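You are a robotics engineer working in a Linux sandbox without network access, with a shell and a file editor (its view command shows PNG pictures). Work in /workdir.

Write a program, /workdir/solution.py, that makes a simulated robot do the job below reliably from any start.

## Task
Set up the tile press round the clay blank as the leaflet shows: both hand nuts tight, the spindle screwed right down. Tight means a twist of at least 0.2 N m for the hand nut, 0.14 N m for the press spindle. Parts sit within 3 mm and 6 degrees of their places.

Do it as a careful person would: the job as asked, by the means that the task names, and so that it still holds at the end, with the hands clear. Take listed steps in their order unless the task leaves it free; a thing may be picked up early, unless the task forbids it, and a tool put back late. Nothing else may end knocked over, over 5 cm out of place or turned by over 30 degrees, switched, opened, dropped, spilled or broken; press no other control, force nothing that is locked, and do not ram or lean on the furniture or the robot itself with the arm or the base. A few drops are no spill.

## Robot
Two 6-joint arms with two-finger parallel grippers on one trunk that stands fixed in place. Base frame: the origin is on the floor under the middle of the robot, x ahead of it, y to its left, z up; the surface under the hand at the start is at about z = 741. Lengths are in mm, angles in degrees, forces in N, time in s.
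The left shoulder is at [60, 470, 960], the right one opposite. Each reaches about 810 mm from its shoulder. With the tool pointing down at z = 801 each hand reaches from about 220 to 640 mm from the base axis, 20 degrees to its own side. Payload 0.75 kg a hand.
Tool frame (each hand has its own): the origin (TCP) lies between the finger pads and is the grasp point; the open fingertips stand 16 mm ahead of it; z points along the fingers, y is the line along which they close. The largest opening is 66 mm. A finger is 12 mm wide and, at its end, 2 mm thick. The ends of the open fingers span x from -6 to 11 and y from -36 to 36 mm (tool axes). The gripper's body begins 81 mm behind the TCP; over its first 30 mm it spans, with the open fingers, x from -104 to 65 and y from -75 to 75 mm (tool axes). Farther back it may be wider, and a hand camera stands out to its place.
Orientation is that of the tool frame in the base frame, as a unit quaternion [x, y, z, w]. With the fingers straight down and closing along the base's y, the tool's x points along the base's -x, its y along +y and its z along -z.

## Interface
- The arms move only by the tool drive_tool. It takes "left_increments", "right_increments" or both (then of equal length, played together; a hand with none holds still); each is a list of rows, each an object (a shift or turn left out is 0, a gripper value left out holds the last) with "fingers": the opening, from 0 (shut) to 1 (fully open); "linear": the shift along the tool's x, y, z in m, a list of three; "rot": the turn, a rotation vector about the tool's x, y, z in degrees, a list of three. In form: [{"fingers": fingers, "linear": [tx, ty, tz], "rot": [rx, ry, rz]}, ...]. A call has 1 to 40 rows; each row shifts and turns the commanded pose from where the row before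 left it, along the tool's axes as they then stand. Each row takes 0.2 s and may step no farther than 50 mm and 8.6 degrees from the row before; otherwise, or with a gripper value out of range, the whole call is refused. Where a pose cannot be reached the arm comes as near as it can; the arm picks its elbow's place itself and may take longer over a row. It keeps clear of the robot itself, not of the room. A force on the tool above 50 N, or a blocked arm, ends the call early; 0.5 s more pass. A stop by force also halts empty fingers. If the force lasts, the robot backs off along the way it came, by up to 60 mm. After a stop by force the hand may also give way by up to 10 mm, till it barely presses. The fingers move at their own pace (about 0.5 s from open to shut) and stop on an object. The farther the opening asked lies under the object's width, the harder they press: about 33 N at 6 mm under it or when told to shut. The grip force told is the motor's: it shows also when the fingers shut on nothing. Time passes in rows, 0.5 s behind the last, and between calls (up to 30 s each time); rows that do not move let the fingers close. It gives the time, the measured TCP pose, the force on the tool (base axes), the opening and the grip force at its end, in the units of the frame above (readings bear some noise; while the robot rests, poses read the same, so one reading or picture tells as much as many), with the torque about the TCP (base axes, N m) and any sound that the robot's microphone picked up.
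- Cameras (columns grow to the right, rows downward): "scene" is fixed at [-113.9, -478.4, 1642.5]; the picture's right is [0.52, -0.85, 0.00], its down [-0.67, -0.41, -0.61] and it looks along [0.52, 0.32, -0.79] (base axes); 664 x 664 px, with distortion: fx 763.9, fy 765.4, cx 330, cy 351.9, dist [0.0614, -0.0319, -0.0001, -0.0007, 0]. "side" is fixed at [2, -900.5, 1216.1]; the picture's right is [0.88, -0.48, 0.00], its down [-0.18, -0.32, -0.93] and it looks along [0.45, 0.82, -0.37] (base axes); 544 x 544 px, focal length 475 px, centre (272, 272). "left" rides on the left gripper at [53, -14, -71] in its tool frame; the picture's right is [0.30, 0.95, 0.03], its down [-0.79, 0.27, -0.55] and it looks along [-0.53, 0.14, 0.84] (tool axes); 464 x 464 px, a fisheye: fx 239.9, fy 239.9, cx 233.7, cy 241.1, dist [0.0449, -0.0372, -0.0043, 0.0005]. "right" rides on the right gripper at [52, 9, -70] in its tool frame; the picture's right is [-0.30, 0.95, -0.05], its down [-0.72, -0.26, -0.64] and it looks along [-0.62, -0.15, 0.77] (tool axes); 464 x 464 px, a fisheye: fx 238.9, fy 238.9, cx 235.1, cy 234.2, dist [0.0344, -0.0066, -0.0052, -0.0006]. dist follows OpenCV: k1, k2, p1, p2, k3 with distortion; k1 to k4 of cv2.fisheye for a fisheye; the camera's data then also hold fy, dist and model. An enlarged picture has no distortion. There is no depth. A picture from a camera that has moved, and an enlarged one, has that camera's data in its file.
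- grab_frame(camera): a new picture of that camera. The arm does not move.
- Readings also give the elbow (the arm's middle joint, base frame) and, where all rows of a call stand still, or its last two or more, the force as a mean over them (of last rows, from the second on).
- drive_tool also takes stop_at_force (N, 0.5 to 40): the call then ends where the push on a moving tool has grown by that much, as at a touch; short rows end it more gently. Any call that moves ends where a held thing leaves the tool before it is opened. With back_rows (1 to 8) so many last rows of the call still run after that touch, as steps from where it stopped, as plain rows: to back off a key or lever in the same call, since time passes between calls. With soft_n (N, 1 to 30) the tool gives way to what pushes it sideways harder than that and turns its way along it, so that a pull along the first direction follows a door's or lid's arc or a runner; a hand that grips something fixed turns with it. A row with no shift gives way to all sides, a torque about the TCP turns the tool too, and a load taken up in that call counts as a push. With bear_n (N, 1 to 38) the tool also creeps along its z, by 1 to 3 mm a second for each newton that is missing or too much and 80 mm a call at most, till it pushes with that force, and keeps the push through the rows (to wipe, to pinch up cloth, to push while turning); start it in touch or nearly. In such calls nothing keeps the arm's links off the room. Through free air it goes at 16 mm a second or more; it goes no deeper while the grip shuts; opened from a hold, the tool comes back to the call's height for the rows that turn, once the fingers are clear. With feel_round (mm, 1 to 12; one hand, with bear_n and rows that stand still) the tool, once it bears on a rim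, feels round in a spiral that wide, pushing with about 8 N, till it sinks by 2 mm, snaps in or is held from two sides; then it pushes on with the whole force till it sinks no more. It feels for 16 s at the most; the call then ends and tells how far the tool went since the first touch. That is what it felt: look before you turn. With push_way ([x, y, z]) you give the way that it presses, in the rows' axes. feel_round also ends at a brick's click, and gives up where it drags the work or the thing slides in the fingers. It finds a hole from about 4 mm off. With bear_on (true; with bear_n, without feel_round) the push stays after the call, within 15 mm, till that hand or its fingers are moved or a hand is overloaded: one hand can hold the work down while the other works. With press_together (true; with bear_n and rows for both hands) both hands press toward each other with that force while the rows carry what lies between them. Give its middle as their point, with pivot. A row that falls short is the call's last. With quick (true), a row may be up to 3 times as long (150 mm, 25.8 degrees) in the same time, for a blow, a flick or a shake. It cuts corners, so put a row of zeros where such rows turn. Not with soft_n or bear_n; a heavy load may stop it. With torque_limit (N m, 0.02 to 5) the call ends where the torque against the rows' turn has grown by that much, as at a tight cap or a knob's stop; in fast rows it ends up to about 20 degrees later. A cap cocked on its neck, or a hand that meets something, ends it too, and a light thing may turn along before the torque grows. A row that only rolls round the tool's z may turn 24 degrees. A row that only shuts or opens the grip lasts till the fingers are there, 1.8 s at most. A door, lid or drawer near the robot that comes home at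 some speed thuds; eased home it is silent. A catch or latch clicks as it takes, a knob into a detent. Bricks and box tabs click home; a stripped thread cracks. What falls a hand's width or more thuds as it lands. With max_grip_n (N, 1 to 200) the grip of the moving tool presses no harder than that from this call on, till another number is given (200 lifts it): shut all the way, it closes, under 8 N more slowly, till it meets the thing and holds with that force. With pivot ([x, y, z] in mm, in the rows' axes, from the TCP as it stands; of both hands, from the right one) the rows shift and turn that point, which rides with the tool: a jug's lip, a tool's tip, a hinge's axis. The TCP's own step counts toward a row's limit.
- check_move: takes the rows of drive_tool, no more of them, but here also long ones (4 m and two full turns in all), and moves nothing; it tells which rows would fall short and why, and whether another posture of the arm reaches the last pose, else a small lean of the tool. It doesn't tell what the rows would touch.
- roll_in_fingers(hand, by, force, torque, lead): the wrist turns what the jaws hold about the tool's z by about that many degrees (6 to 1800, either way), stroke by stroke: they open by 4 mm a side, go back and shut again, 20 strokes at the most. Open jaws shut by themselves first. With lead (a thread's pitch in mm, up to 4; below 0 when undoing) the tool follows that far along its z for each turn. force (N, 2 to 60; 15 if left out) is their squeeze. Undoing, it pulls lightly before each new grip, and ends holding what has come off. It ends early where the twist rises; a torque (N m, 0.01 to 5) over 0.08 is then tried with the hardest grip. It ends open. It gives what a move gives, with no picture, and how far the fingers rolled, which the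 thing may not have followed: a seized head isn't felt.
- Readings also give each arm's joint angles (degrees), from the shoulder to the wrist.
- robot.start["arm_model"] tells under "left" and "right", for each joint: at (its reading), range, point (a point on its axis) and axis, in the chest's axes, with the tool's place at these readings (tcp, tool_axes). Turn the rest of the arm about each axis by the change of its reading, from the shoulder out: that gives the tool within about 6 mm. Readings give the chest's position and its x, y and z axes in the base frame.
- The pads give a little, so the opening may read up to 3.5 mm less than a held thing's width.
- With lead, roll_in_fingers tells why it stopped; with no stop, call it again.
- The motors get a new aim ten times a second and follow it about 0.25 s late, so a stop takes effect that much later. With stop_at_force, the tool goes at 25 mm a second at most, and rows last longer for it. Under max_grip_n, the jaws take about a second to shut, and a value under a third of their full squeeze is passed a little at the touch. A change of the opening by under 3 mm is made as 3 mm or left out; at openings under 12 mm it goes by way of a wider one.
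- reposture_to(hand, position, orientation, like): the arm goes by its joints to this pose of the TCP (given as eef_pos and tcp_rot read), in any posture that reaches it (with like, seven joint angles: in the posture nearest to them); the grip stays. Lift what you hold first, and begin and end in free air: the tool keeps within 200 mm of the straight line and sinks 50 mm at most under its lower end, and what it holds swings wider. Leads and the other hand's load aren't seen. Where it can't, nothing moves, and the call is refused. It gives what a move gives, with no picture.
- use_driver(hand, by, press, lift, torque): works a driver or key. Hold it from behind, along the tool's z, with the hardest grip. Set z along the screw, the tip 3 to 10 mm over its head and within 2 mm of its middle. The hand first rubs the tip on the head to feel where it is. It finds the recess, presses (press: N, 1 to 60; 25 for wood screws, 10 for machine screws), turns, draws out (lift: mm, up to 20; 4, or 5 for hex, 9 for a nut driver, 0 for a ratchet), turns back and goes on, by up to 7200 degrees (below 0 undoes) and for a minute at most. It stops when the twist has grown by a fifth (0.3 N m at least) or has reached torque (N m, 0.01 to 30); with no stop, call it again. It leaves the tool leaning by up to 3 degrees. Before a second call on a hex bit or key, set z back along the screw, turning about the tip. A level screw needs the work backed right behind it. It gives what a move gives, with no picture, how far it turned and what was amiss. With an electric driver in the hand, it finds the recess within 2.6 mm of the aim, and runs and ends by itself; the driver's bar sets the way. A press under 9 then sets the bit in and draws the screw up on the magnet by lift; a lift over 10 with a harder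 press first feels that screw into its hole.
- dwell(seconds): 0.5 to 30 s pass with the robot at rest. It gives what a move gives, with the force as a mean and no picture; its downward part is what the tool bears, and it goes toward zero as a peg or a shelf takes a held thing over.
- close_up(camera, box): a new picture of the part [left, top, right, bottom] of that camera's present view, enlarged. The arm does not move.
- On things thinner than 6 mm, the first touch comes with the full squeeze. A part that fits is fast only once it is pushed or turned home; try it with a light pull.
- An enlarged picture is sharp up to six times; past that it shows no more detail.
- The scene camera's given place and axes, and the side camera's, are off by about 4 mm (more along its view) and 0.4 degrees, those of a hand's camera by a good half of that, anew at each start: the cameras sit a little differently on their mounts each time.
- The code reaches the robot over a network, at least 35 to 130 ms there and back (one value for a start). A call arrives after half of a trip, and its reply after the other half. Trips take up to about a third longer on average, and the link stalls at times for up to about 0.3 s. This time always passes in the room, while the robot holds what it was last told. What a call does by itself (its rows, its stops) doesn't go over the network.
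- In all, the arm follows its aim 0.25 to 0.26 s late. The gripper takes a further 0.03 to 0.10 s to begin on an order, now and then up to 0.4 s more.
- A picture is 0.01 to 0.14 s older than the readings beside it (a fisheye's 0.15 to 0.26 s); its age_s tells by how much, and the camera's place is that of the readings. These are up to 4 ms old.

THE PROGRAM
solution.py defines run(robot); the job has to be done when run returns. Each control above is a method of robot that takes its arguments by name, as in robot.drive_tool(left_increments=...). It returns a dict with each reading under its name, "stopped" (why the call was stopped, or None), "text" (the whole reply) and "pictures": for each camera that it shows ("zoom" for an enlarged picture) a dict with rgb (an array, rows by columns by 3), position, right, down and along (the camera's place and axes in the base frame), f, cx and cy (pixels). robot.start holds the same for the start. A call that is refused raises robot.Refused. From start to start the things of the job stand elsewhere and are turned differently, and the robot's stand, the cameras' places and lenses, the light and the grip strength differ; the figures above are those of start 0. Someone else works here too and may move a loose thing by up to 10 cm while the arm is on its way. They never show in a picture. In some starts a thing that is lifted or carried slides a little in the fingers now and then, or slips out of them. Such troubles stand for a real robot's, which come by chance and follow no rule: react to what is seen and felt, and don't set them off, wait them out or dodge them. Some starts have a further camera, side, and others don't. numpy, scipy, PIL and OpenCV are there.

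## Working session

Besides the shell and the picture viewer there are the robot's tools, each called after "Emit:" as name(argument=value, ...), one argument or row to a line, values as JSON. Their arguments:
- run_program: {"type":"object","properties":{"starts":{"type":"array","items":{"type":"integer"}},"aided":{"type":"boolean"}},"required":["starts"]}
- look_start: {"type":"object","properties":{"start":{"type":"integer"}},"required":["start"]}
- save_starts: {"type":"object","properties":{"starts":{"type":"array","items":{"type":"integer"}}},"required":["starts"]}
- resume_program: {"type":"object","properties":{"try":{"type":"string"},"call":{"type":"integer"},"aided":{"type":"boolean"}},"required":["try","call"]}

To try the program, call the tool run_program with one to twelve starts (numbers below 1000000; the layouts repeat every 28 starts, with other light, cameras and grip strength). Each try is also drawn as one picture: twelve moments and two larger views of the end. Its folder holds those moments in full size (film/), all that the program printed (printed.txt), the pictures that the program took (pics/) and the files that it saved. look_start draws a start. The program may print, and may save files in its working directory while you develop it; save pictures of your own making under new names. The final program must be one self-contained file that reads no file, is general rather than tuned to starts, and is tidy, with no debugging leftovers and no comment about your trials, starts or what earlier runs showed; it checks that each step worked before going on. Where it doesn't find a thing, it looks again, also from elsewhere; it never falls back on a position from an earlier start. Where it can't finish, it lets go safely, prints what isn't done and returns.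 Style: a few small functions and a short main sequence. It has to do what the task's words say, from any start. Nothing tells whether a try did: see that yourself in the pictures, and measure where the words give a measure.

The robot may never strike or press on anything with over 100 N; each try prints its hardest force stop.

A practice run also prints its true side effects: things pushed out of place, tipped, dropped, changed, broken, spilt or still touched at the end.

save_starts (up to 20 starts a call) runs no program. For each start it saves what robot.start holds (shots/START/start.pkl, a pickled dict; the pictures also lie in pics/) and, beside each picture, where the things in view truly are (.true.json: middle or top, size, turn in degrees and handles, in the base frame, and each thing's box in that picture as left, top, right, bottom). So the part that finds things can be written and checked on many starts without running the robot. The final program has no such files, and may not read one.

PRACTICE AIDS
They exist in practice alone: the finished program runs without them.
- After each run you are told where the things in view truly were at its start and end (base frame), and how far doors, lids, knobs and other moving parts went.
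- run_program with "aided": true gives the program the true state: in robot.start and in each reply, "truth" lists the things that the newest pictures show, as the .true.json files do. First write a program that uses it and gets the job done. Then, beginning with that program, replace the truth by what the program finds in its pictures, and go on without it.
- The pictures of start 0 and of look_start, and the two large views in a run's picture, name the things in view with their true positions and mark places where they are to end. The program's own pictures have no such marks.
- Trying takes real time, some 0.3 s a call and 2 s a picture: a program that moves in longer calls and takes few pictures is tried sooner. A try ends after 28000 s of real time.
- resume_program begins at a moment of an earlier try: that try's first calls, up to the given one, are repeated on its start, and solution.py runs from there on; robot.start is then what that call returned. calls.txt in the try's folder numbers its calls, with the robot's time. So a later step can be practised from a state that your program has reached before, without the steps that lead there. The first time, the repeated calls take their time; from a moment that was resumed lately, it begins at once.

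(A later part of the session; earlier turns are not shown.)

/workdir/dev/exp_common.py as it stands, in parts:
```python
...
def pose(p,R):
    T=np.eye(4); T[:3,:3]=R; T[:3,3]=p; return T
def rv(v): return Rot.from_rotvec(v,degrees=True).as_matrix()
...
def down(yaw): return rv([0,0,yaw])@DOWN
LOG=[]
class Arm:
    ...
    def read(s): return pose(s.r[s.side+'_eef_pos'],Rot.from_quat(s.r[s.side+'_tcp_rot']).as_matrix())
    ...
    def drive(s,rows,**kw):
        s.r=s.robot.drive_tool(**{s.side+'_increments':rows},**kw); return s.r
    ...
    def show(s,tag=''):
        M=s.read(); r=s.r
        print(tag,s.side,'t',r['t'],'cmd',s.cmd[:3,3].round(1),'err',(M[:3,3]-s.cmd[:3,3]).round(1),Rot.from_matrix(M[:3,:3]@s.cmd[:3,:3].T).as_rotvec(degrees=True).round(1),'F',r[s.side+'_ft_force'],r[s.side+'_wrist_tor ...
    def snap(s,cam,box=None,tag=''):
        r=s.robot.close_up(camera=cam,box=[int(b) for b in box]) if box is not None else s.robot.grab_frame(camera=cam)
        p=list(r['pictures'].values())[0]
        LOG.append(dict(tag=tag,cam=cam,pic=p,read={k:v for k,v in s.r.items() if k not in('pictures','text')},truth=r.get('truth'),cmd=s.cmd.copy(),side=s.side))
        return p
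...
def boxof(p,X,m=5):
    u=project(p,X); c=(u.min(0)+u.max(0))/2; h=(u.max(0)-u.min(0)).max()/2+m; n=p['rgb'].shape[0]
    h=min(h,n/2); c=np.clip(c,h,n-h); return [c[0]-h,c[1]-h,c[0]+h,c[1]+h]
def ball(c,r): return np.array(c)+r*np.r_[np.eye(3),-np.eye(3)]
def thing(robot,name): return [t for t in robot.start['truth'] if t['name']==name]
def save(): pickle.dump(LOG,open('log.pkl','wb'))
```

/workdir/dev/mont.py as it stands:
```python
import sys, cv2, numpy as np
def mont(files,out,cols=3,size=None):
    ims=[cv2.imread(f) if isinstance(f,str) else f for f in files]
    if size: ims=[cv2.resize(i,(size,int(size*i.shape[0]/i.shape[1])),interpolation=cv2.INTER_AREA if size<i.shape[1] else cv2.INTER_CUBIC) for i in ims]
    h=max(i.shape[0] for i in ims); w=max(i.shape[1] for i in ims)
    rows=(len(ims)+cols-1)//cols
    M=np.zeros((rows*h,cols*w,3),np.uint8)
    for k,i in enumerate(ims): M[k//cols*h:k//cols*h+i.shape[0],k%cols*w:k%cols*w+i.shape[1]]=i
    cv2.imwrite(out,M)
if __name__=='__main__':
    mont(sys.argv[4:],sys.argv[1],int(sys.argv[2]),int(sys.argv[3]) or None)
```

```bash
cd /workdir; d=$(ls -d runs/* | tail -1); ls $d $d/pics; cat $d/printed.txt | sed 's/right //; s/  */ /g' | cut -c1-150
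```

```text
runs/004_start0:
calls.txt
film
film.png
log.pkl
pics
printed.txt
solution.py

runs/004_start0/pics:
000_left.json
000_left.png
000_right.json
000_right.png
000_scene.json
000_scene.png
000_side.json
000_side.png
006_zoom.json
006_zoom.png
007_zoom.json
007_zoom.png
009_zoom.json
009_zoom.png
010_zoom.json
010_zoom.png
083_right.json
083_right.png
085_right.json
085_right.png
087_right.json
087_right.png
102_zoom.json
102_zoom.png
a t 1.8 cmd [ 400. -330. 900.] err [ 2.5 -1.3 -0.3] [-0.2 0.2 -0.1] F [3.0, 0.8, 0.6] [-0.08, 0.06, -0.01] op 66.0 0.0 
hold t 2.5 cmd [ 400. -330. 900.] err [ 2.5 -1.1 -0.4] [-0.2 0.2 -0.1] F [3.0, 0.7, 0.2] [-0.07, 0.07, 0.02] op 66.0 0.1 
hold t 4.3 cmd [ 400. -330. 900.] err [ 2.5 -1.1 -0.4] [-0.2 0.2 -0.1] F [2.2, 0.2, 0.5] [-0.07, 0.04, -0.01] op 66.0 0.1 
yaw t 5.8 cmd [ 400. -330. 900.] err [ 2. -1.2 -1.9] [-0.1 0.1 0.4] F [2.9, 1.1, -1.1] [-0.05, 0.07, 0.01] op 66.0 0.1 
yaw t 9.0 cmd [ 400. -330. 900.] err [ 0.7 -0.6 -2.7] [-0.3 0.3 -0.5] F [1.3, 0.3, -0.7] [-0.02, 0.07, 0.0] op 66.0 0.1 
a t 11.1 cmd [ 400. -330. 900.] err [ 0.6 -0.2 -2.7] [-0.2 0.3 0.5] F [2.7, 0.8, 0.5] [-0.07, 0.06, 0.05] op 66.0 0.1 
step0 t 11.8 cmd [ 401. -330. 900.] err [-0.5 -0.1 -2.7] [-0.2 0.3 0.5] F [-0.5, 0.6, -1.6] [-0.03, -0.03, 0.03] op 66.0 0.1 
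step0 t 12.6 cmd [ 402. -330. 900.] err [-1.3 -0.6 -2.7] [-0.2 0.2 0.3] F [-1.0, -0.2, -0.7] [-0.02, -0.1, 0.03] op 66.0 0.1 
step0 t 13.3 cmd [ 403. -330. 900.] err [-1.7 -0.5 -1.8] [-0.2 0.2 0.3] F [-1.4, -0.4, -1.9] [0.01, -0.08, 0.04] op 66.0 0.0 
step0 t 14.1 cmd [ 404. -330. 900.] err [-1.1 0.3 -0.1] [-0.1 0. 0.3] F [-2.3, -0.7, -0.2] [0.01, -0.11, 0.09] op 66.0 0.0 
step0 t 14.8 cmd [ 405. -330. 900.] err [-0.8 0.4 0.9] [ 0. -0.2 0.3] F [-2.7, -0.6, -0.1] [0.02, -0.12, 0.02] op 66.0 0.0 
step0 t 15.6 cmd [ 406. -330. 900.] err [-1. 0.3 1.5] [ 0.1 -0.3 0.2] F [-2.2, -1.3, 0.1] [0.0, -0.08, 0.04] op 66.0 0.2 
step0 t 16.4 cmd [ 407. -330. 900.] err [-0.2 0.8 1.7] [ 0.1 -0.3 0.3] F [-3.3, -1.2, -1.2] [-0.02, -0.09, 0.04] op 66.0 0.0 
step0 t 17.1 cmd [ 408. -330. 900.] err [-0.5 0.8 1.5] [ 0.1 -0.3 0.3] F [-3.8, -0.8, 0.3] [-0.01, -0.11, 0.03] op 66.0 0.1 
step0 t 17.9 cmd [ 407. -330. 900.] err [0.6 0.8 1.5] [ 0.1 -0.3 0.3] F [-1.3, -0.5, 0.1] [-0.01, -0.07, 0.01] op 66.0 0.1 
step0 t 18.6 cmd [ 406. -330. 900.] err [1.6 0.8 1.5] [ 0.1 -0.3 0.3] F [0.1, -0.2, -0.2] [-0.03, -0.03, 0.04] op 66.0 0.0 
step0 t 19.4 cmd [ 405. -330. 900.] err [2.6 0.8 1.5] [ 0.1 -0.3 0.3] F [1.5, -0.2, -0.3] [-0.03, 0.0, 0.02] op 66.0 0.1 
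step0 t 20.2 cmd [ 404. -330. 900.] err [2.2 0.2 0.1] [ 0. -0.1 0.3] F [2.8, 0.6, 0.1] [-0.08, 0.03, 0.04] op 66.0 0.1 
step0 t 20.9 cmd [ 403. -330. 900.] err [ 2.2 -0.4 -0.7] [-0.1 0.1 0.3] F [2.9, 0.7, 0.5] [-0.09, 0.05, 0.02] op 66.0 0.0 
step0 t 21.7 cmd [ 402. -330. 900.] err [ 1.9 -0.8 -2.1] [-0.2 0.3 0.3] F [2.6, 0.8, -0.1] [-0.07, 0.07, -0.01] op 66.0 0.1 
step0 t 22.4 cmd [ 401. -330. 900.] err [ 1.9 -1.2 -2.8] [-0.2 0.3 0.3] F [3.4, 1.1, -0.7] [-0.01, 0.07, 0.03] op 66.0 0.0 
step0 t 23.2 cmd [ 400. -330. 900.] err [ 2. -1.1 -3.8] [-0.3 0.5 0.1] F [3.8, 2.1, -1.3] [-0.08, 0.08, 0.04] op 66.0 0.1 
step0 t 24.0 cmd [ 399. -330. 900.] err [ 1.6 -1.5 -3.2] [-0.2 0.5 0.1] F [3.2, 1.8, -1.4] [-0.08, 0.08, 0.02] op 66.0 0.0 
step0 t 24.7 cmd [ 398. -330. 900.] err [ 1.5 -1.2 -2.5] [-0.2 0.3 0.1] F [3.2, 1.3, -0.4] [-0.09, 0.07, 0.02] op 66.0 0.2 
step0 t 25.5 cmd [ 397. -330. 900.] err [ 1.6 -1. -3. ] [-0.2 0.3 0.1] F [4.4, 1.2, -0.9] [-0.06, 0.07, 0.04] op 66.0 0.1 
step0 t 26.2 cmd [ 396. -330. 900.] err [ 1.8 -1. -2.4] [-0.2 0.3 0.1] F [3.8, 1.4, -1.1] [-0.05, 0.05, 0.01] op 66.0 0.2 
step1 t 27.0 cmd [ 396. -329. 900.] err [ 1.2 -0.5 -2.9] [-0.2 0.3 0.1] F [2.9, 1.1, -0.6] [-0.04, 0.05, 0.0] op 66.0 0.0 
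step1 t 27.7 cmd [ 396. -328. 900.] err [ 0.8 -0.8 -3.1] [-0.2 0.3 0.2] F [1.5, 0.8, -0.9] [-0.02, 0.01, -0.02] op 66.0 0.1 
step1 t 28.5 cmd [ 396. -327. 900.] err [ 0.8 -1.8 -3.1] [-0.2 0.3 0.2] F [1.5, 0.0, -1.0] [-0.06, 0.0, 0.04] op 66.0 0.0 
step1 t 29.3 cmd [ 396. -326. 900.] err [ 0.6 -1.9 -3.2] [-0.2 0.3 0.1] F [1.6, 0.2, -0.5] [-0.03, 0.01, 0.0] op 66.0 0.0 
step1 t 30.0 cmd [ 396. -325. 900.] err [-0.1 -2. -2.9] [-0.2 0.3 0.2] F [1.9, -0.1, -0.5] [0.02, -0.05, 0.03] op 66.0 0.0 
step1 t 30.8 cmd [ 396. -324. 900.] err [-0.5 -1.9 -3. ] [-0.2 0.5 0.2] F [0.0, 0.2, -2.1] [-0.01, -0.09, 0.04] op 66.0 0.1 
step1 t 31.5 cmd [ 396. -323. 900.] err [-1.3 -1.6 -2.9] [-0.2 0.5 0.2] F [0.8, -0.1, -1.4] [0.01, -0.13, 0.03] op 66.0 0.0 
step1 t 32.3 cmd [ 396. -322. 900.] err [-1.5 -1.4 -2.6] [-0.2 0.5 0.2] F [-1.4, -0.3, -1.7] [0.04, -0.07, 0.02] op 66.0 0.0 
step1 t 33.0 cmd [ 396. -323. 900.] err [-1.2 -0.3 -2.2] [-0.2 0.3 0.2] F [0.0, 0.5, -1.5] [0.0, -0.08, 0.04] op 66.0 0.0 
step1 t 33.8 cmd [ 396. -324. 900.] err [-1.3 0.3 -2.2] [-0.2 0.3 0.3] F [-1.2, 0.7, -1.9] [0.03, -0.05, -0.01] op 66.0 0.1 
step1 t 34.6 cmd [ 396. -325. 900.] err [-0.9 -0.2 -2.3] [-0.2 0.3 0.3] F [0.5, 0.8, -0.7] [-0.05, 0.05, -0.01] op 66.0 0.0 
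step1 t 35.3 cmd [ 396. -326. 900.] err [-0.4 0.4 -2.1] [-0.2 0.3 0.3] F [0.7, 0.1, -0.6] [-0.03, 0.03, 0.03] op 66.0 0.0 
step1 t 36.1 cmd [ 396. -327. 900.] err [-0.2 0.9 -2.1] [-0.2 0.3 0.3] F [0.7, 0.8, -0.6] [-0.01, 0.02, 0.02] op 66.0 0.1 
step1 t 36.8 cmd [ 396. -328. 900.] err [-0.1 1.4 -2.2] [-0.2 0.3 0.3] F [1.1, 0.1, -1.2] [-0.05, 0.02, -0.01] op 66.0 0.0 
step1 t 37.6 cmd [ 396. -329. 900.] err [ 0.7 0.5 -2.5] [-0.2 0.3 0.2] F [1.9, 0.7, -1.3] [-0.06, 0.05, 0.05] op 66.0 0.1 
step1 t 38.4 cmd [ 396. -330. 900.] err [ 0.7 0.3 -2.6] [-0.2 0.3 0.2] F [3.8, 1.2, -0.9] [-0.12, 0.09, 0.02] op 66.0 0.0 
step1 t 39.1 cmd [ 396. -331. 900.] err [ 0.4 0. -3.4] [-0.2 0.5 0.2] F [3.6, 1.3, -0.9] [-0.06, 0.04, 0.01] op 66.0 0.1 
step1 t 39.9 cmd [ 396. -332. 900.] err [ 0.4 1. -3.4] [-0.2 0.5 0.2] F [3.4, 1.4, -0.5] [-0.06, 0.06, 0.03] op 66.0 0.1 
step1 t 40.6 cmd [ 396. -333. 900.] err [ 0.4 2. -3.4] [-0.2 0.5 0.2] F [3.8, 1.3, -1.1] [-0.07, 0.07, -0.02] op 66.0 0.0 
step1 t 41.4 cmd [ 396. -334. 900.] err [ 0.3 1.6 -3.6] [-0.2 0.3 0.2] F [3.2, 1.8, -1.0] [-0.06, 0.09, 0.03] op 66.0 0.2 
step2 t 42.2 cmd [ 396. -334. 901.] err [ 0.6 1.5 -3.5] [-0.2 0.3 0.2] F [3.8, 2.3, -0.4] [-0.02, -0.03, 0.02] op 66.0 0.1 
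step2 t 42.9 cmd [ 396. -334. 902.] err [ 0.2 1.3 -3.5] [-0.2 0.3 0.2] F [2.3, 0.5, -1.5] [-0.03, -0.11, 0.02] op 66.0 0.1 
step2 t 43.7 cmd [ 396. -334. 903.] err [-0.4 1.1 -4.6] [-0.2 0.6 0.2] F [1.8, 0.8, -1.7] [-0.03, -0.09, 0.02] op 66.0 0.1 
step2 t 44.4 cmd [ 396. -334. 904.] err [-0.5 0.2 -4.8] [-0.2 0.6 0.2] F [2.1, 1.4, -1.0] [-0.02, -0.11, 0.01] op 66.0 0.1 
step2 t 45.2 cmd [ 396. -334. 905.] err [-0.9 0. -5.7] [-0.3 0.6 0.2] F [0.2, -0.2, -1.5] [-0.02, -0.09, 0.01] op 66.0 0.1 
step2 t 46.0 cmd [ 396. -334. 906.] err [-1. -0.9 -5.7] [-0.3 0.6 0.3] F [1.7, 0.9, -1.7] [-0.01, -0.11, 0.02] op 66.0 0.0 
step2 t 46.7 cmd [ 396. -334. 907.] err [-1.3 -0.9 -5.5] [-0.3 0.6 0.3] F [0.4, 0.5, -1.7] [0.01, -0.11, -0.02] op 66.0 0.2 
step2 t 47.5 cmd [ 396. -334. 908.] err [-1.5 -1.2 -5.9] [-0.3 0.7 0.3] F [-0.5, -0.3, -1.4] [-0.01, -0.07, -0.02] op 66.0 0.1 
step2 t 48.2 cmd [ 396. -334. 907.] err [-1.5 -1.2 -4.9] [-0.3 0.7 0.3] F [2.1, 0.5, -1.8] [-0.02, -0.06, 0.04] op 66.0 0.1 
step2 t 49.0 cmd [ 396. -334. 906.] err [-1.1 -1. -3.9] [-0.3 0.6 0.3] F [1.8, 0.4, -1.0] [-0.06, 0.07, 0.03] op 66.0 0.1 
step2 t 49.7 cmd [ 396. -334. 905.] err [-0.4 -0.6 -2.8] [-0.2 0.3 0.3] F [2.3, 0.8, -0.6] [-0.08, 0.09, -0.01] op 66.0 0.0 
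step2 t 50.6 cmd [ 396. -334. 904.] err [-0.4 -0.6 -1.8] [-0.2 0.3 0.3] F [2.7, 1.1, 0.3] [-0.05, 0.08, 0.04] op 66.0 0.0 
step2 t 51.4 cmd [ 396. -334. 903.] err [ 0.6 -0.3 -0.9] [-0.1 0.1 0.3] F [2.7, 1.8, -0.2] [-0.07, 0.03, 0.01] op 66.0 0.0 
step2 t 52.2 cmd [ 396. -334. 902.] err [ 0.6 -0.4 0. ] [-0.1 0.1 0.3] F [1.3, 0.9, 0.1] [-0.07, 0.04, 0.04] op 66.0 0.1 
step2 t 52.9 cmd [ 396. -334. 901.] err [ 1. -0.2 1. ] [0. 0. 0.3] F [1.6, 1.4, 1.0] [-0.05, 0.08, 0.04] op 66.0 0.0 
step2 t 53.7 cmd [ 396. -334. 900.] err [ 1.1 -0.1 1.3] [ 0. -0.1 0.3] F [1.8, -0.1, -0.2] [-0.06, 0.05, -0.01] op 66.0 0.1 
step2 t 54.5 cmd [ 396. -334. 899.] err [ 1.1 -0.1 2. ] [ 0. -0.1 0.3] F [2.1, 1.2, 1.4] [-0.09, 0.04, 0.06] op 66.0 0.0 
step2 t 55.2 cmd [ 396. -334. 898.] err [ 1.4 -0.1 2.4] [ 0.1 -0.3 0.3] F [1.6, 0.0, 1.6] [-0.09, 0.08, 0.03] op 66.0 0.0 
step2 t 56.0 cmd [ 396. -334. 897.] err [1.7 0. 3.4] [ 0.1 -0.3 0.3] F [-0.7, -0.3, 0.5] [-0.05, 0.04, -0.01] op 66.0 0.0 
step2 t 56.7 cmd [ 396. -334. 896.] err [2.4 0.3 4.1] [ 0.2 -0.6 0.3] F [0.6, 0.1, 0.6] [-0.06, 0.08, 0.04] op 66.0 0.1 
real 41.892292499542236
above t 59.1 cmd [460.6 -92.2 898. ] err [ 0.3 -0.8 -0.3] [-0.1 -0.1 0.3] F [-5.1, -3.9, -0.9] [0.05, -0.02, 0.01] op 66.0 0.0 
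at t 60.9 cmd [460.6 -92.2 818. ] err [1.9 0.1 3.7] [ 0.2 -0.5 0.1] F [0.4, 0.3, 1.6] [-0.01, 0.09, 0.0] op 66.0 0.1 
grip t 63.0 cmd [460.6 -92.2 818. ] err [0.7 2.3 2.4] [ 0.3 -0.6 0.2] F [1.2, 1.0, 0.0] [-0.15, -0.01, -0.01] op 16.8 32.7 
drag t 64.4 cmd [460.6 -82.2 818. ] err [ 1.5 -7.6 2.1] [-0.9 0.3 0.3] F [-9.8, -10.4, 4.7] [0.05, -0.04, 0.15] op 16.6 32.9 
drag t 65.8 cmd [460.6 -72.2 818. ] err [ 2.7 -12.3 1.7] [-1.5 0.6 -1.1] F [-13.8, -16.1, 10.1] [0.01, 0.02, -0.06] op 16.6 33.2 
drag t 67.1 cmd [460.6 -62.2 818. ] err [ 4.8 -13.3 0.7] [-1.6 0.6 -1.8] F [-14.3, -16.6, 7.8] [0.02, 0.02, -0.15] op 16.6 32.8 
drag t 68.5 cmd [460.6 -52.2 818. ] err [ 6.7 -14.2 -0.1] [-1.7 0.7 -2.6] F [-13.5, -15.4, 6.9] [-0.08, 0.05, -0.19] op 16.6 33.0 
drag t 69.8 cmd [460.6 -42.2 818. ] err [ 8. -15.2 -0.1] [-1.7 0.5 -2.9] F [-12.3, -16.0, 5.2] [0.08, -0.06, -0.23] op 16.6 32.7 
drag t 71.2 cmd [460.6 -32.2 818. ] err [ 9.3 -15.6 -0.3] [-1.6 0.3 -2.7] F [-10.6, -15.2, 3.3] [0.1, -0.07, -0.21] op 16.6 33.6 
drag t 72.6 cmd [460.6 -22.2 818. ] err [ 11. -16. -0.5] [-1.6 0.2 -2.6] F [-7.9, -12.3, 3.2] [0.11, -0.04, -0.16] op 16.6 33.5 
lift t 73.9 cmd [460.6 -22.2 824. ] err [ 11.2 -14.8 -6.4] [-1.7 0.3 -2.5] F [-2.7, -7.2, 1.3] [0.04, 0.04, -0.11] op 16.6 33.1 
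lift t 75.3 cmd [460.6 -22.2 830. ] err [ 11.1 -14.7 -12.3] [-1.7 0.3 -2.4] F [-0.8, -5.2, -7.8] [0.17, -0.17, -0.14] op 16.6 32.4 
lift t 76.2 cmd [460.6 -22.2 836. ] err [ 11.1 -14.7 -18.3] [-1.7 0.3 -2.4] F [-0.5, -4.6, -8.0] [0.23, -0.14, -0.18] op 16.6 32.4 
lift t 77.6 cmd [460.6 -22.2 842. ] err [ 10.6 -15.7 -24.3] [-2.1 0.5 -1.8] F [3.1, -0.8, -12.9] [0.32, -0.17, -0.11] op 16.6 33.1 
lower t 79.0 cmd [460.6 -22.2 836. ] err [ 10.6 -16. -18.4] [-1.8 0.2 -1.6] F [5.9, 1.8, 0.7] [-0.16, 0.15, -0.01] op 16.6 33.0 
lower t 80.4 cmd [460.6 -22.2 830. ] err [ 10.6 -16. -12.4] [-1.7 0.2 -1.5] F [-1.1, -4.6, -2.5] [0.03, -0.01, 0.01] op 16.6 33.0 
lower t 81.8 cmd [460.6 -22.2 824. ] err [ 10.8 -15.6 -6.5] [-1.6 0. -1.5] F [0.6, -4.0, 8.4] [-0.3, 0.27, 0.02] op 16.6 34.0 
lower t 83.1 cmd [460.6 -22.2 818. ] err [ 10.9 -15.6 -0.6] [-1.5 -0.1 -1.4] F [-2.5, -7.6, 14.0] [-0.39, 0.3, -0.01] op 16.6 32.5 
 t 84.9 cmd [460.6 -22.2 818. ] err [ 0.6 -1.2 -2.8] [-0.7 -0.5 0.2] F [-3.9, -5.3, -0.3] [0.07, -0.04, 0.01] op 65.5 0.0 
 t 86.0 cmd [460.6 -22.2 918. ] err [ -3.6 -4.7 -69.4] [-1.3 0.3 0.2] F [-0.2, -0.2, -1.6] [0.02, -0.1, 0.01] op 65.5 0.1 
real 72.56045341491699
```

```bash
cd /workdir; d=runs/004_start0; tail -22 $d/calls.txt | tr '\n' ';'; ls $d/film; python3 dev/mont.py /tmp/m1.png 4 0 $d/pics/{006,007,009,010,102}_zoom.png $d/pics/{083,085,087}_right.png
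```

```text
73 60.9 s drive_tool;74 61.0 s grab_frame;75 63.0 s drive_tool;76 63.0 s grab_frame;77 64.4 s drive_tool;78 65.8 s drive_tool;79 67.1 s drive_tool;80 68.5 s drive_tool;81 69.8 s drive_tool;82 71.2 s drive_tool;83 72.6 s drive_tool;84 73.9 s drive_tool;85 75.3 s drive_tool;86 76.2 s drive_tool;87 77.6 s drive_tool;88 77.7 s close_up;89 79.0 s drive_tool;90 80.4 s drive_tool;91 81.8 s drive_tool;92 83.1 s drive_tool;93 84.9 s drive_tool;94 86.0 s drive_tool;00_0s.png
01_11s.png
02_16s.png
03_27s.png
04_32s.png
05_43s.png
06_48s.png
07_59s.png
08_64s.png
09_75s.png
10_80s.png
11_86s.png
```

View /tmp/m1.png

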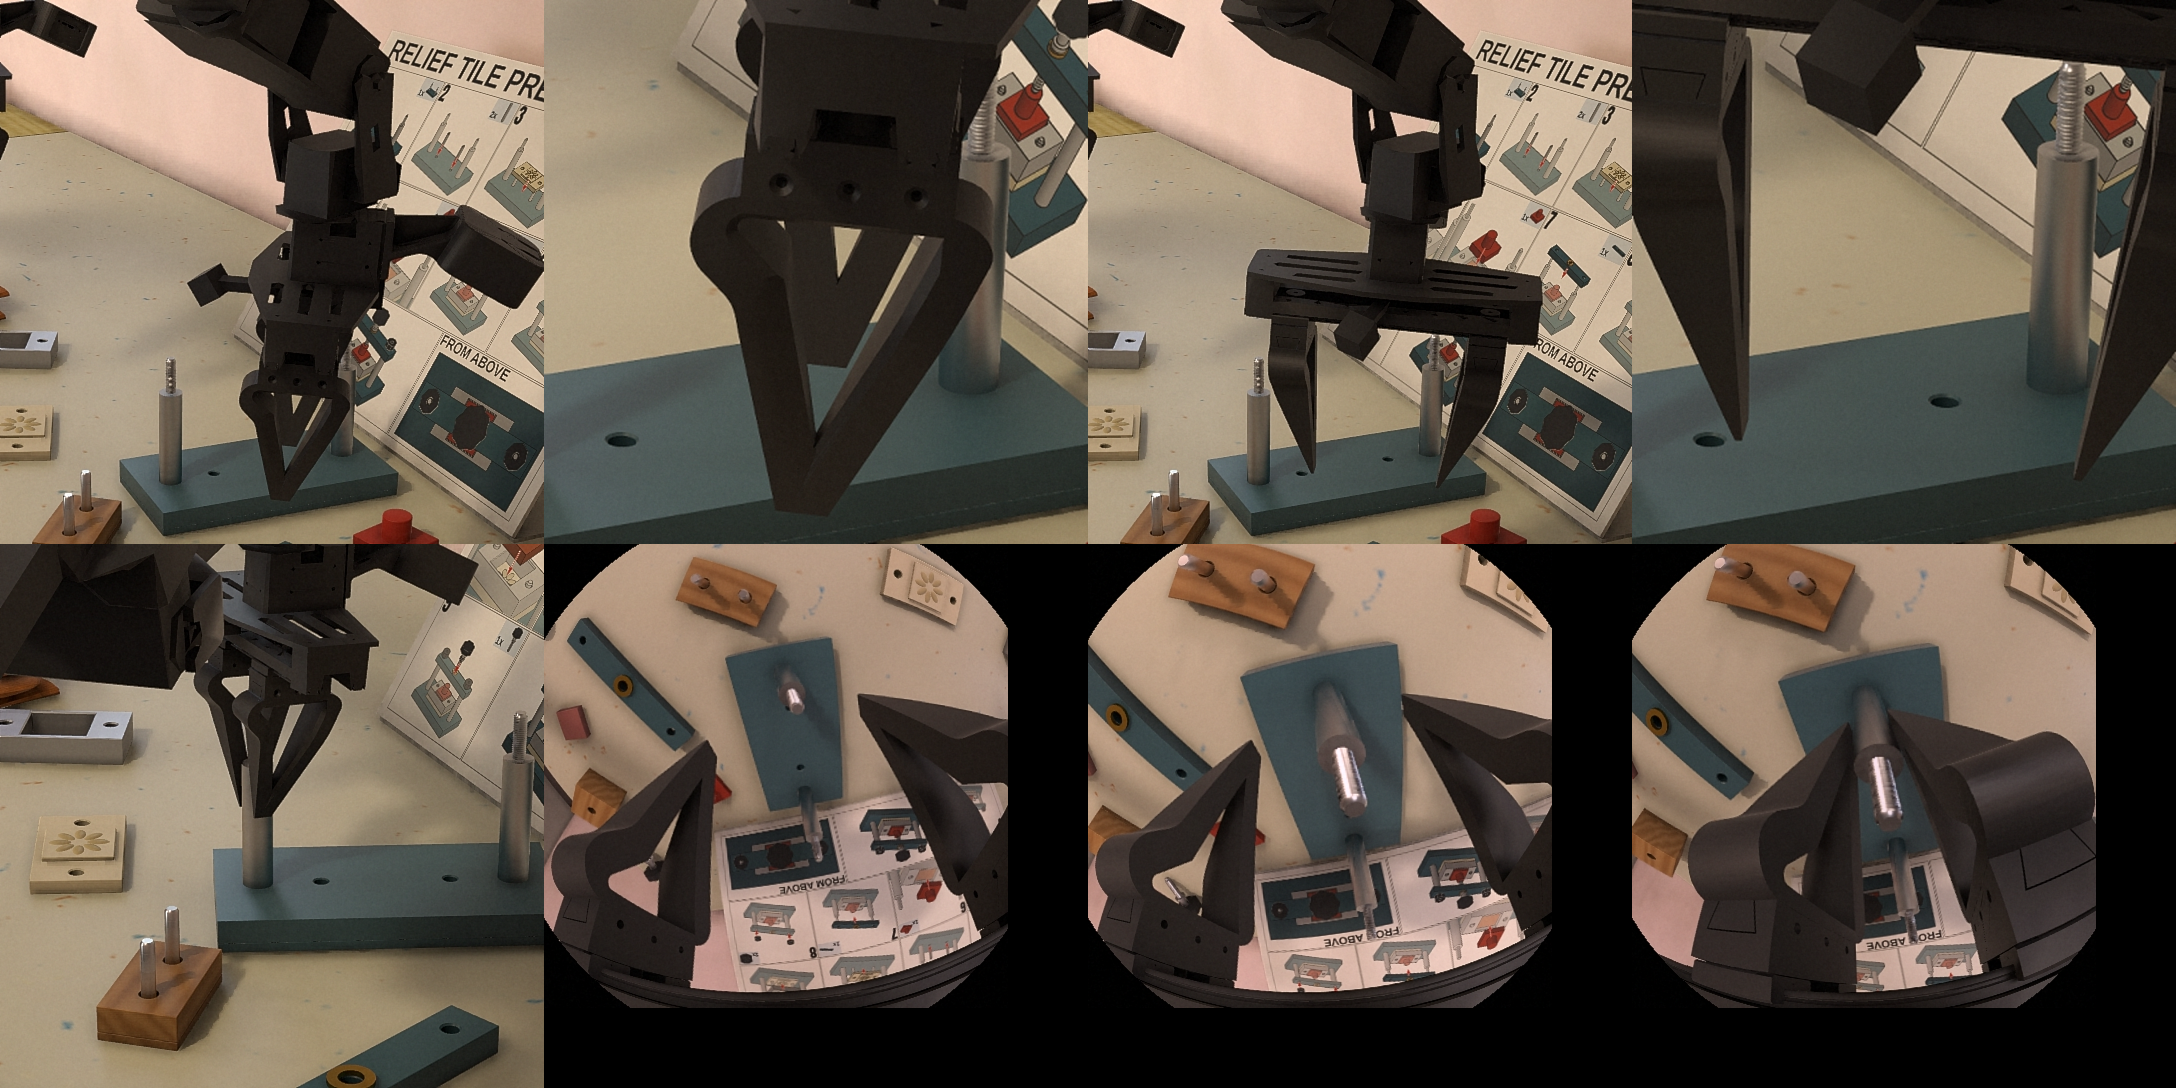

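View /workdir/runs/004_start0/film.png

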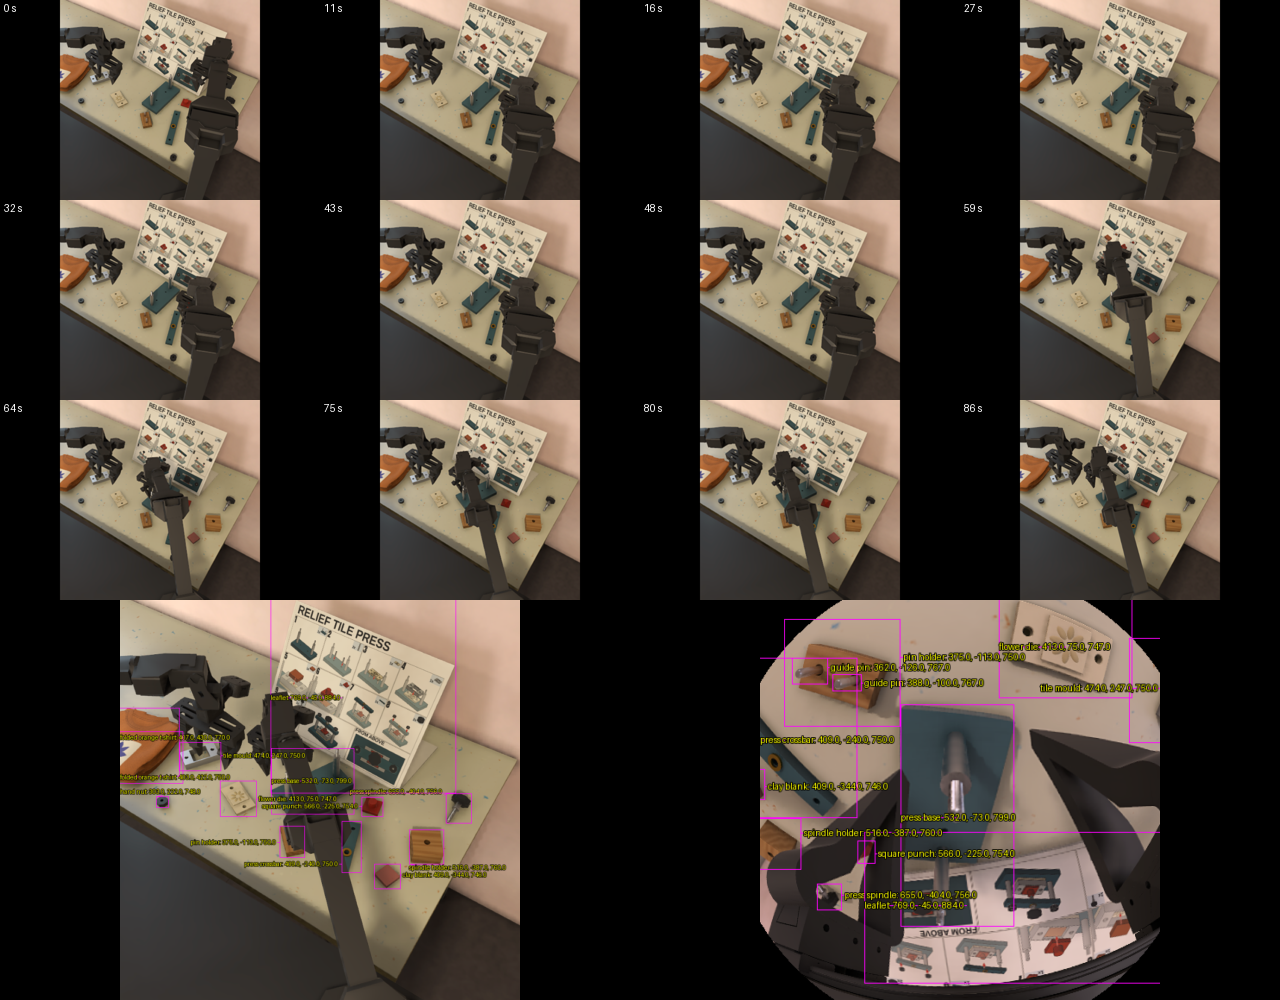

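```bash
cd /workdir; cat >> dev/exp_common.py <<'E'
def Rz(a): return rv([0,0,a])
def Ry(a): return rv([0,a,0])
SH={'left':np.array([60,470,960.]),'right':np.array([60,-470,960.])}
LO=np.array([-175,-104,2,-175,-105,-175.]); HI=np.array([175,70,178,175,126,175.])
def fk(side,q):
    A=Rz(q[0]); B=A@Ry(q[1]); C=B@Ry(q[2]); R=C@Rz(q[3])@Ry(q[4])@Rz(q[5])
    return pose(SH[side]+B@[59.55,0,300]+C[:,2]*300+R[:,2]*199.7,R)
def ik(side,T):
    w=T[:3,3]-T[:3,2]*199.7-SH[side]; a=np.hypot(59.55,300); d=np.linalg.norm(w)
    if d>a+299: return None
    q1=np.degrees(np.arctan2(w[1],w[0])); off=np.degrees(np.arctan2(59.55,300))
    q2=np.degrees(np.arccos(w[2]/d)-np.arccos((a*a+d*d-9e4)/(2*a*d)))-off
    q3=180-np.degrees(np.arccos((a*a+9e4-d*d)/(600*a)))+off
    e=Rot.from_matrix((Rz(q1)@Ry(q2+q3)).T@T[:3,:3]).as_euler('ZYZ',degrees=True)
    q=np.r_[q1,q2,q3,e]
    return q if np.all(q>LO+1) and np.all(q<HI-1) else None
def jgo(s,q,tag='',fingers=None):
    q0=ik(s.side,s.cmd); n=1
    while True:
        Ts=[s.cmd]+[fk(s.side,q0+(q-q0)*k/n) for k in range(1,n+1)]
        D=[np.linalg.inv(a)@b for a,b in zip(Ts,Ts[1:])]
        rows=[{'linear':list(d[:3,3]/1000),'rot':list(Rot.from_matrix(d[:3,:3]).as_rotvec(degrees=True))} for d in D]
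        if all(np.linalg.norm(r['linear'])<.045 and np.linalg.norm(r['rot'])<8.4 for r in rows): break
        n+=1
    if fingers is not None: rows[0]['fingers']=fingers
    for k in range(0,n,40): s.drive(rows[k:k+40])
    s.cmd=Ts[-1]
    if np.linalg.norm(s.read()[:3,3]-s.cmd[:3,3])>15: print(s.r['text'])
    if tag: s.show(tag)
Arm.jgo=jgo
def campic(arm):
    p=dict(arm.robot.start['pictures'][arm.side]); st=arm.robot.start
    T0=pose(st[arm.side+'_eef_pos'],Rot.from_quat(st[arm.side+'_tcp_rot']).as_matrix())
    C=arm.read()@np.linalg.inv(T0)@pose(p['position'],np.array([p['right'],p['down'],p['along']]).T)
    p.update(position=C[:3,3],right=C[:3,0],down=C[:3,1],along=C[:3,2]); return p
E
cat dev/exp_common.py > solution.py; cat >> solution.py <<'E'
def run(robot):
    R=Arm(robot,'right'); L=Arm(robot,'left'); t0=time.time()
    P=robot.start['pictures']; rng=np.random.default_rng(1)
    LOG.append(dict(tag='start',start=robot.start))
    park={'left':np.array([10,-30,120,0,90,0.]),'right':np.array([-10,-30,120,0,90,0.])}
    for a in (R,L): a.jgo(park[a.side],'park')
    R.snap('scene'); 
    z0=thing(robot,'press base')[0]['foot_top_z'][0]
    parts=[t for t in robot.start['truth'] if 'size' in t and t['name'] not in('leaflet','guide pin')]
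    for t in parts:
        R.snap('scene',boxof(P['scene'],ball(t['centre'],np.linalg.norm(t['size'])/2),2),tag=t['name'])
    for a in (R,L):
        sg=1 if a is L else -1
        for t in parts:
            c=np.array(t['centre']); d=(c-SH[a.side])[:2]; r=np.linalg.norm(d); az=np.degrees(np.arctan2(d[1],d[0]))
            if r>640 or c[1]*sg<-60: continue
            p=np.r_[SH[a.side][:2]+d/r*min(r-30,520),z0+(170 if t['name']=='press base' else 150)]
            q=ik(a.side,pose(p,down(az)))
            if q is None: continue
            a.jgo(q,t['name']); robot.dwell(seconds=.5)
            a.snap(a.side,boxof(campic(a),ball(c,np.linalg.norm(t['size'])/2+15),2),tag=t['name'])
        n=0
        while n<30:
            p=np.array([rng.uniform(270,500),sg*rng.uniform(-80,330),z0+rng.uniform(160,260)])
            lean=rng.normal(size=3)*[12,12,0]*(n%2)
            q=ik(a.side,pose(p,rv(lean)@down(-sg*40+rng.uniform(-150,150))))
            if q is None: continue
            n+=1; a.jgo(q,'cal'); a.r=robot.dwell(seconds=.5); a.snap(a.side,tag='cal')
        a.jgo(park[a.side],'park')
    print('real',time.time()-t0)
    save()
E
```

```text
(no output)
```

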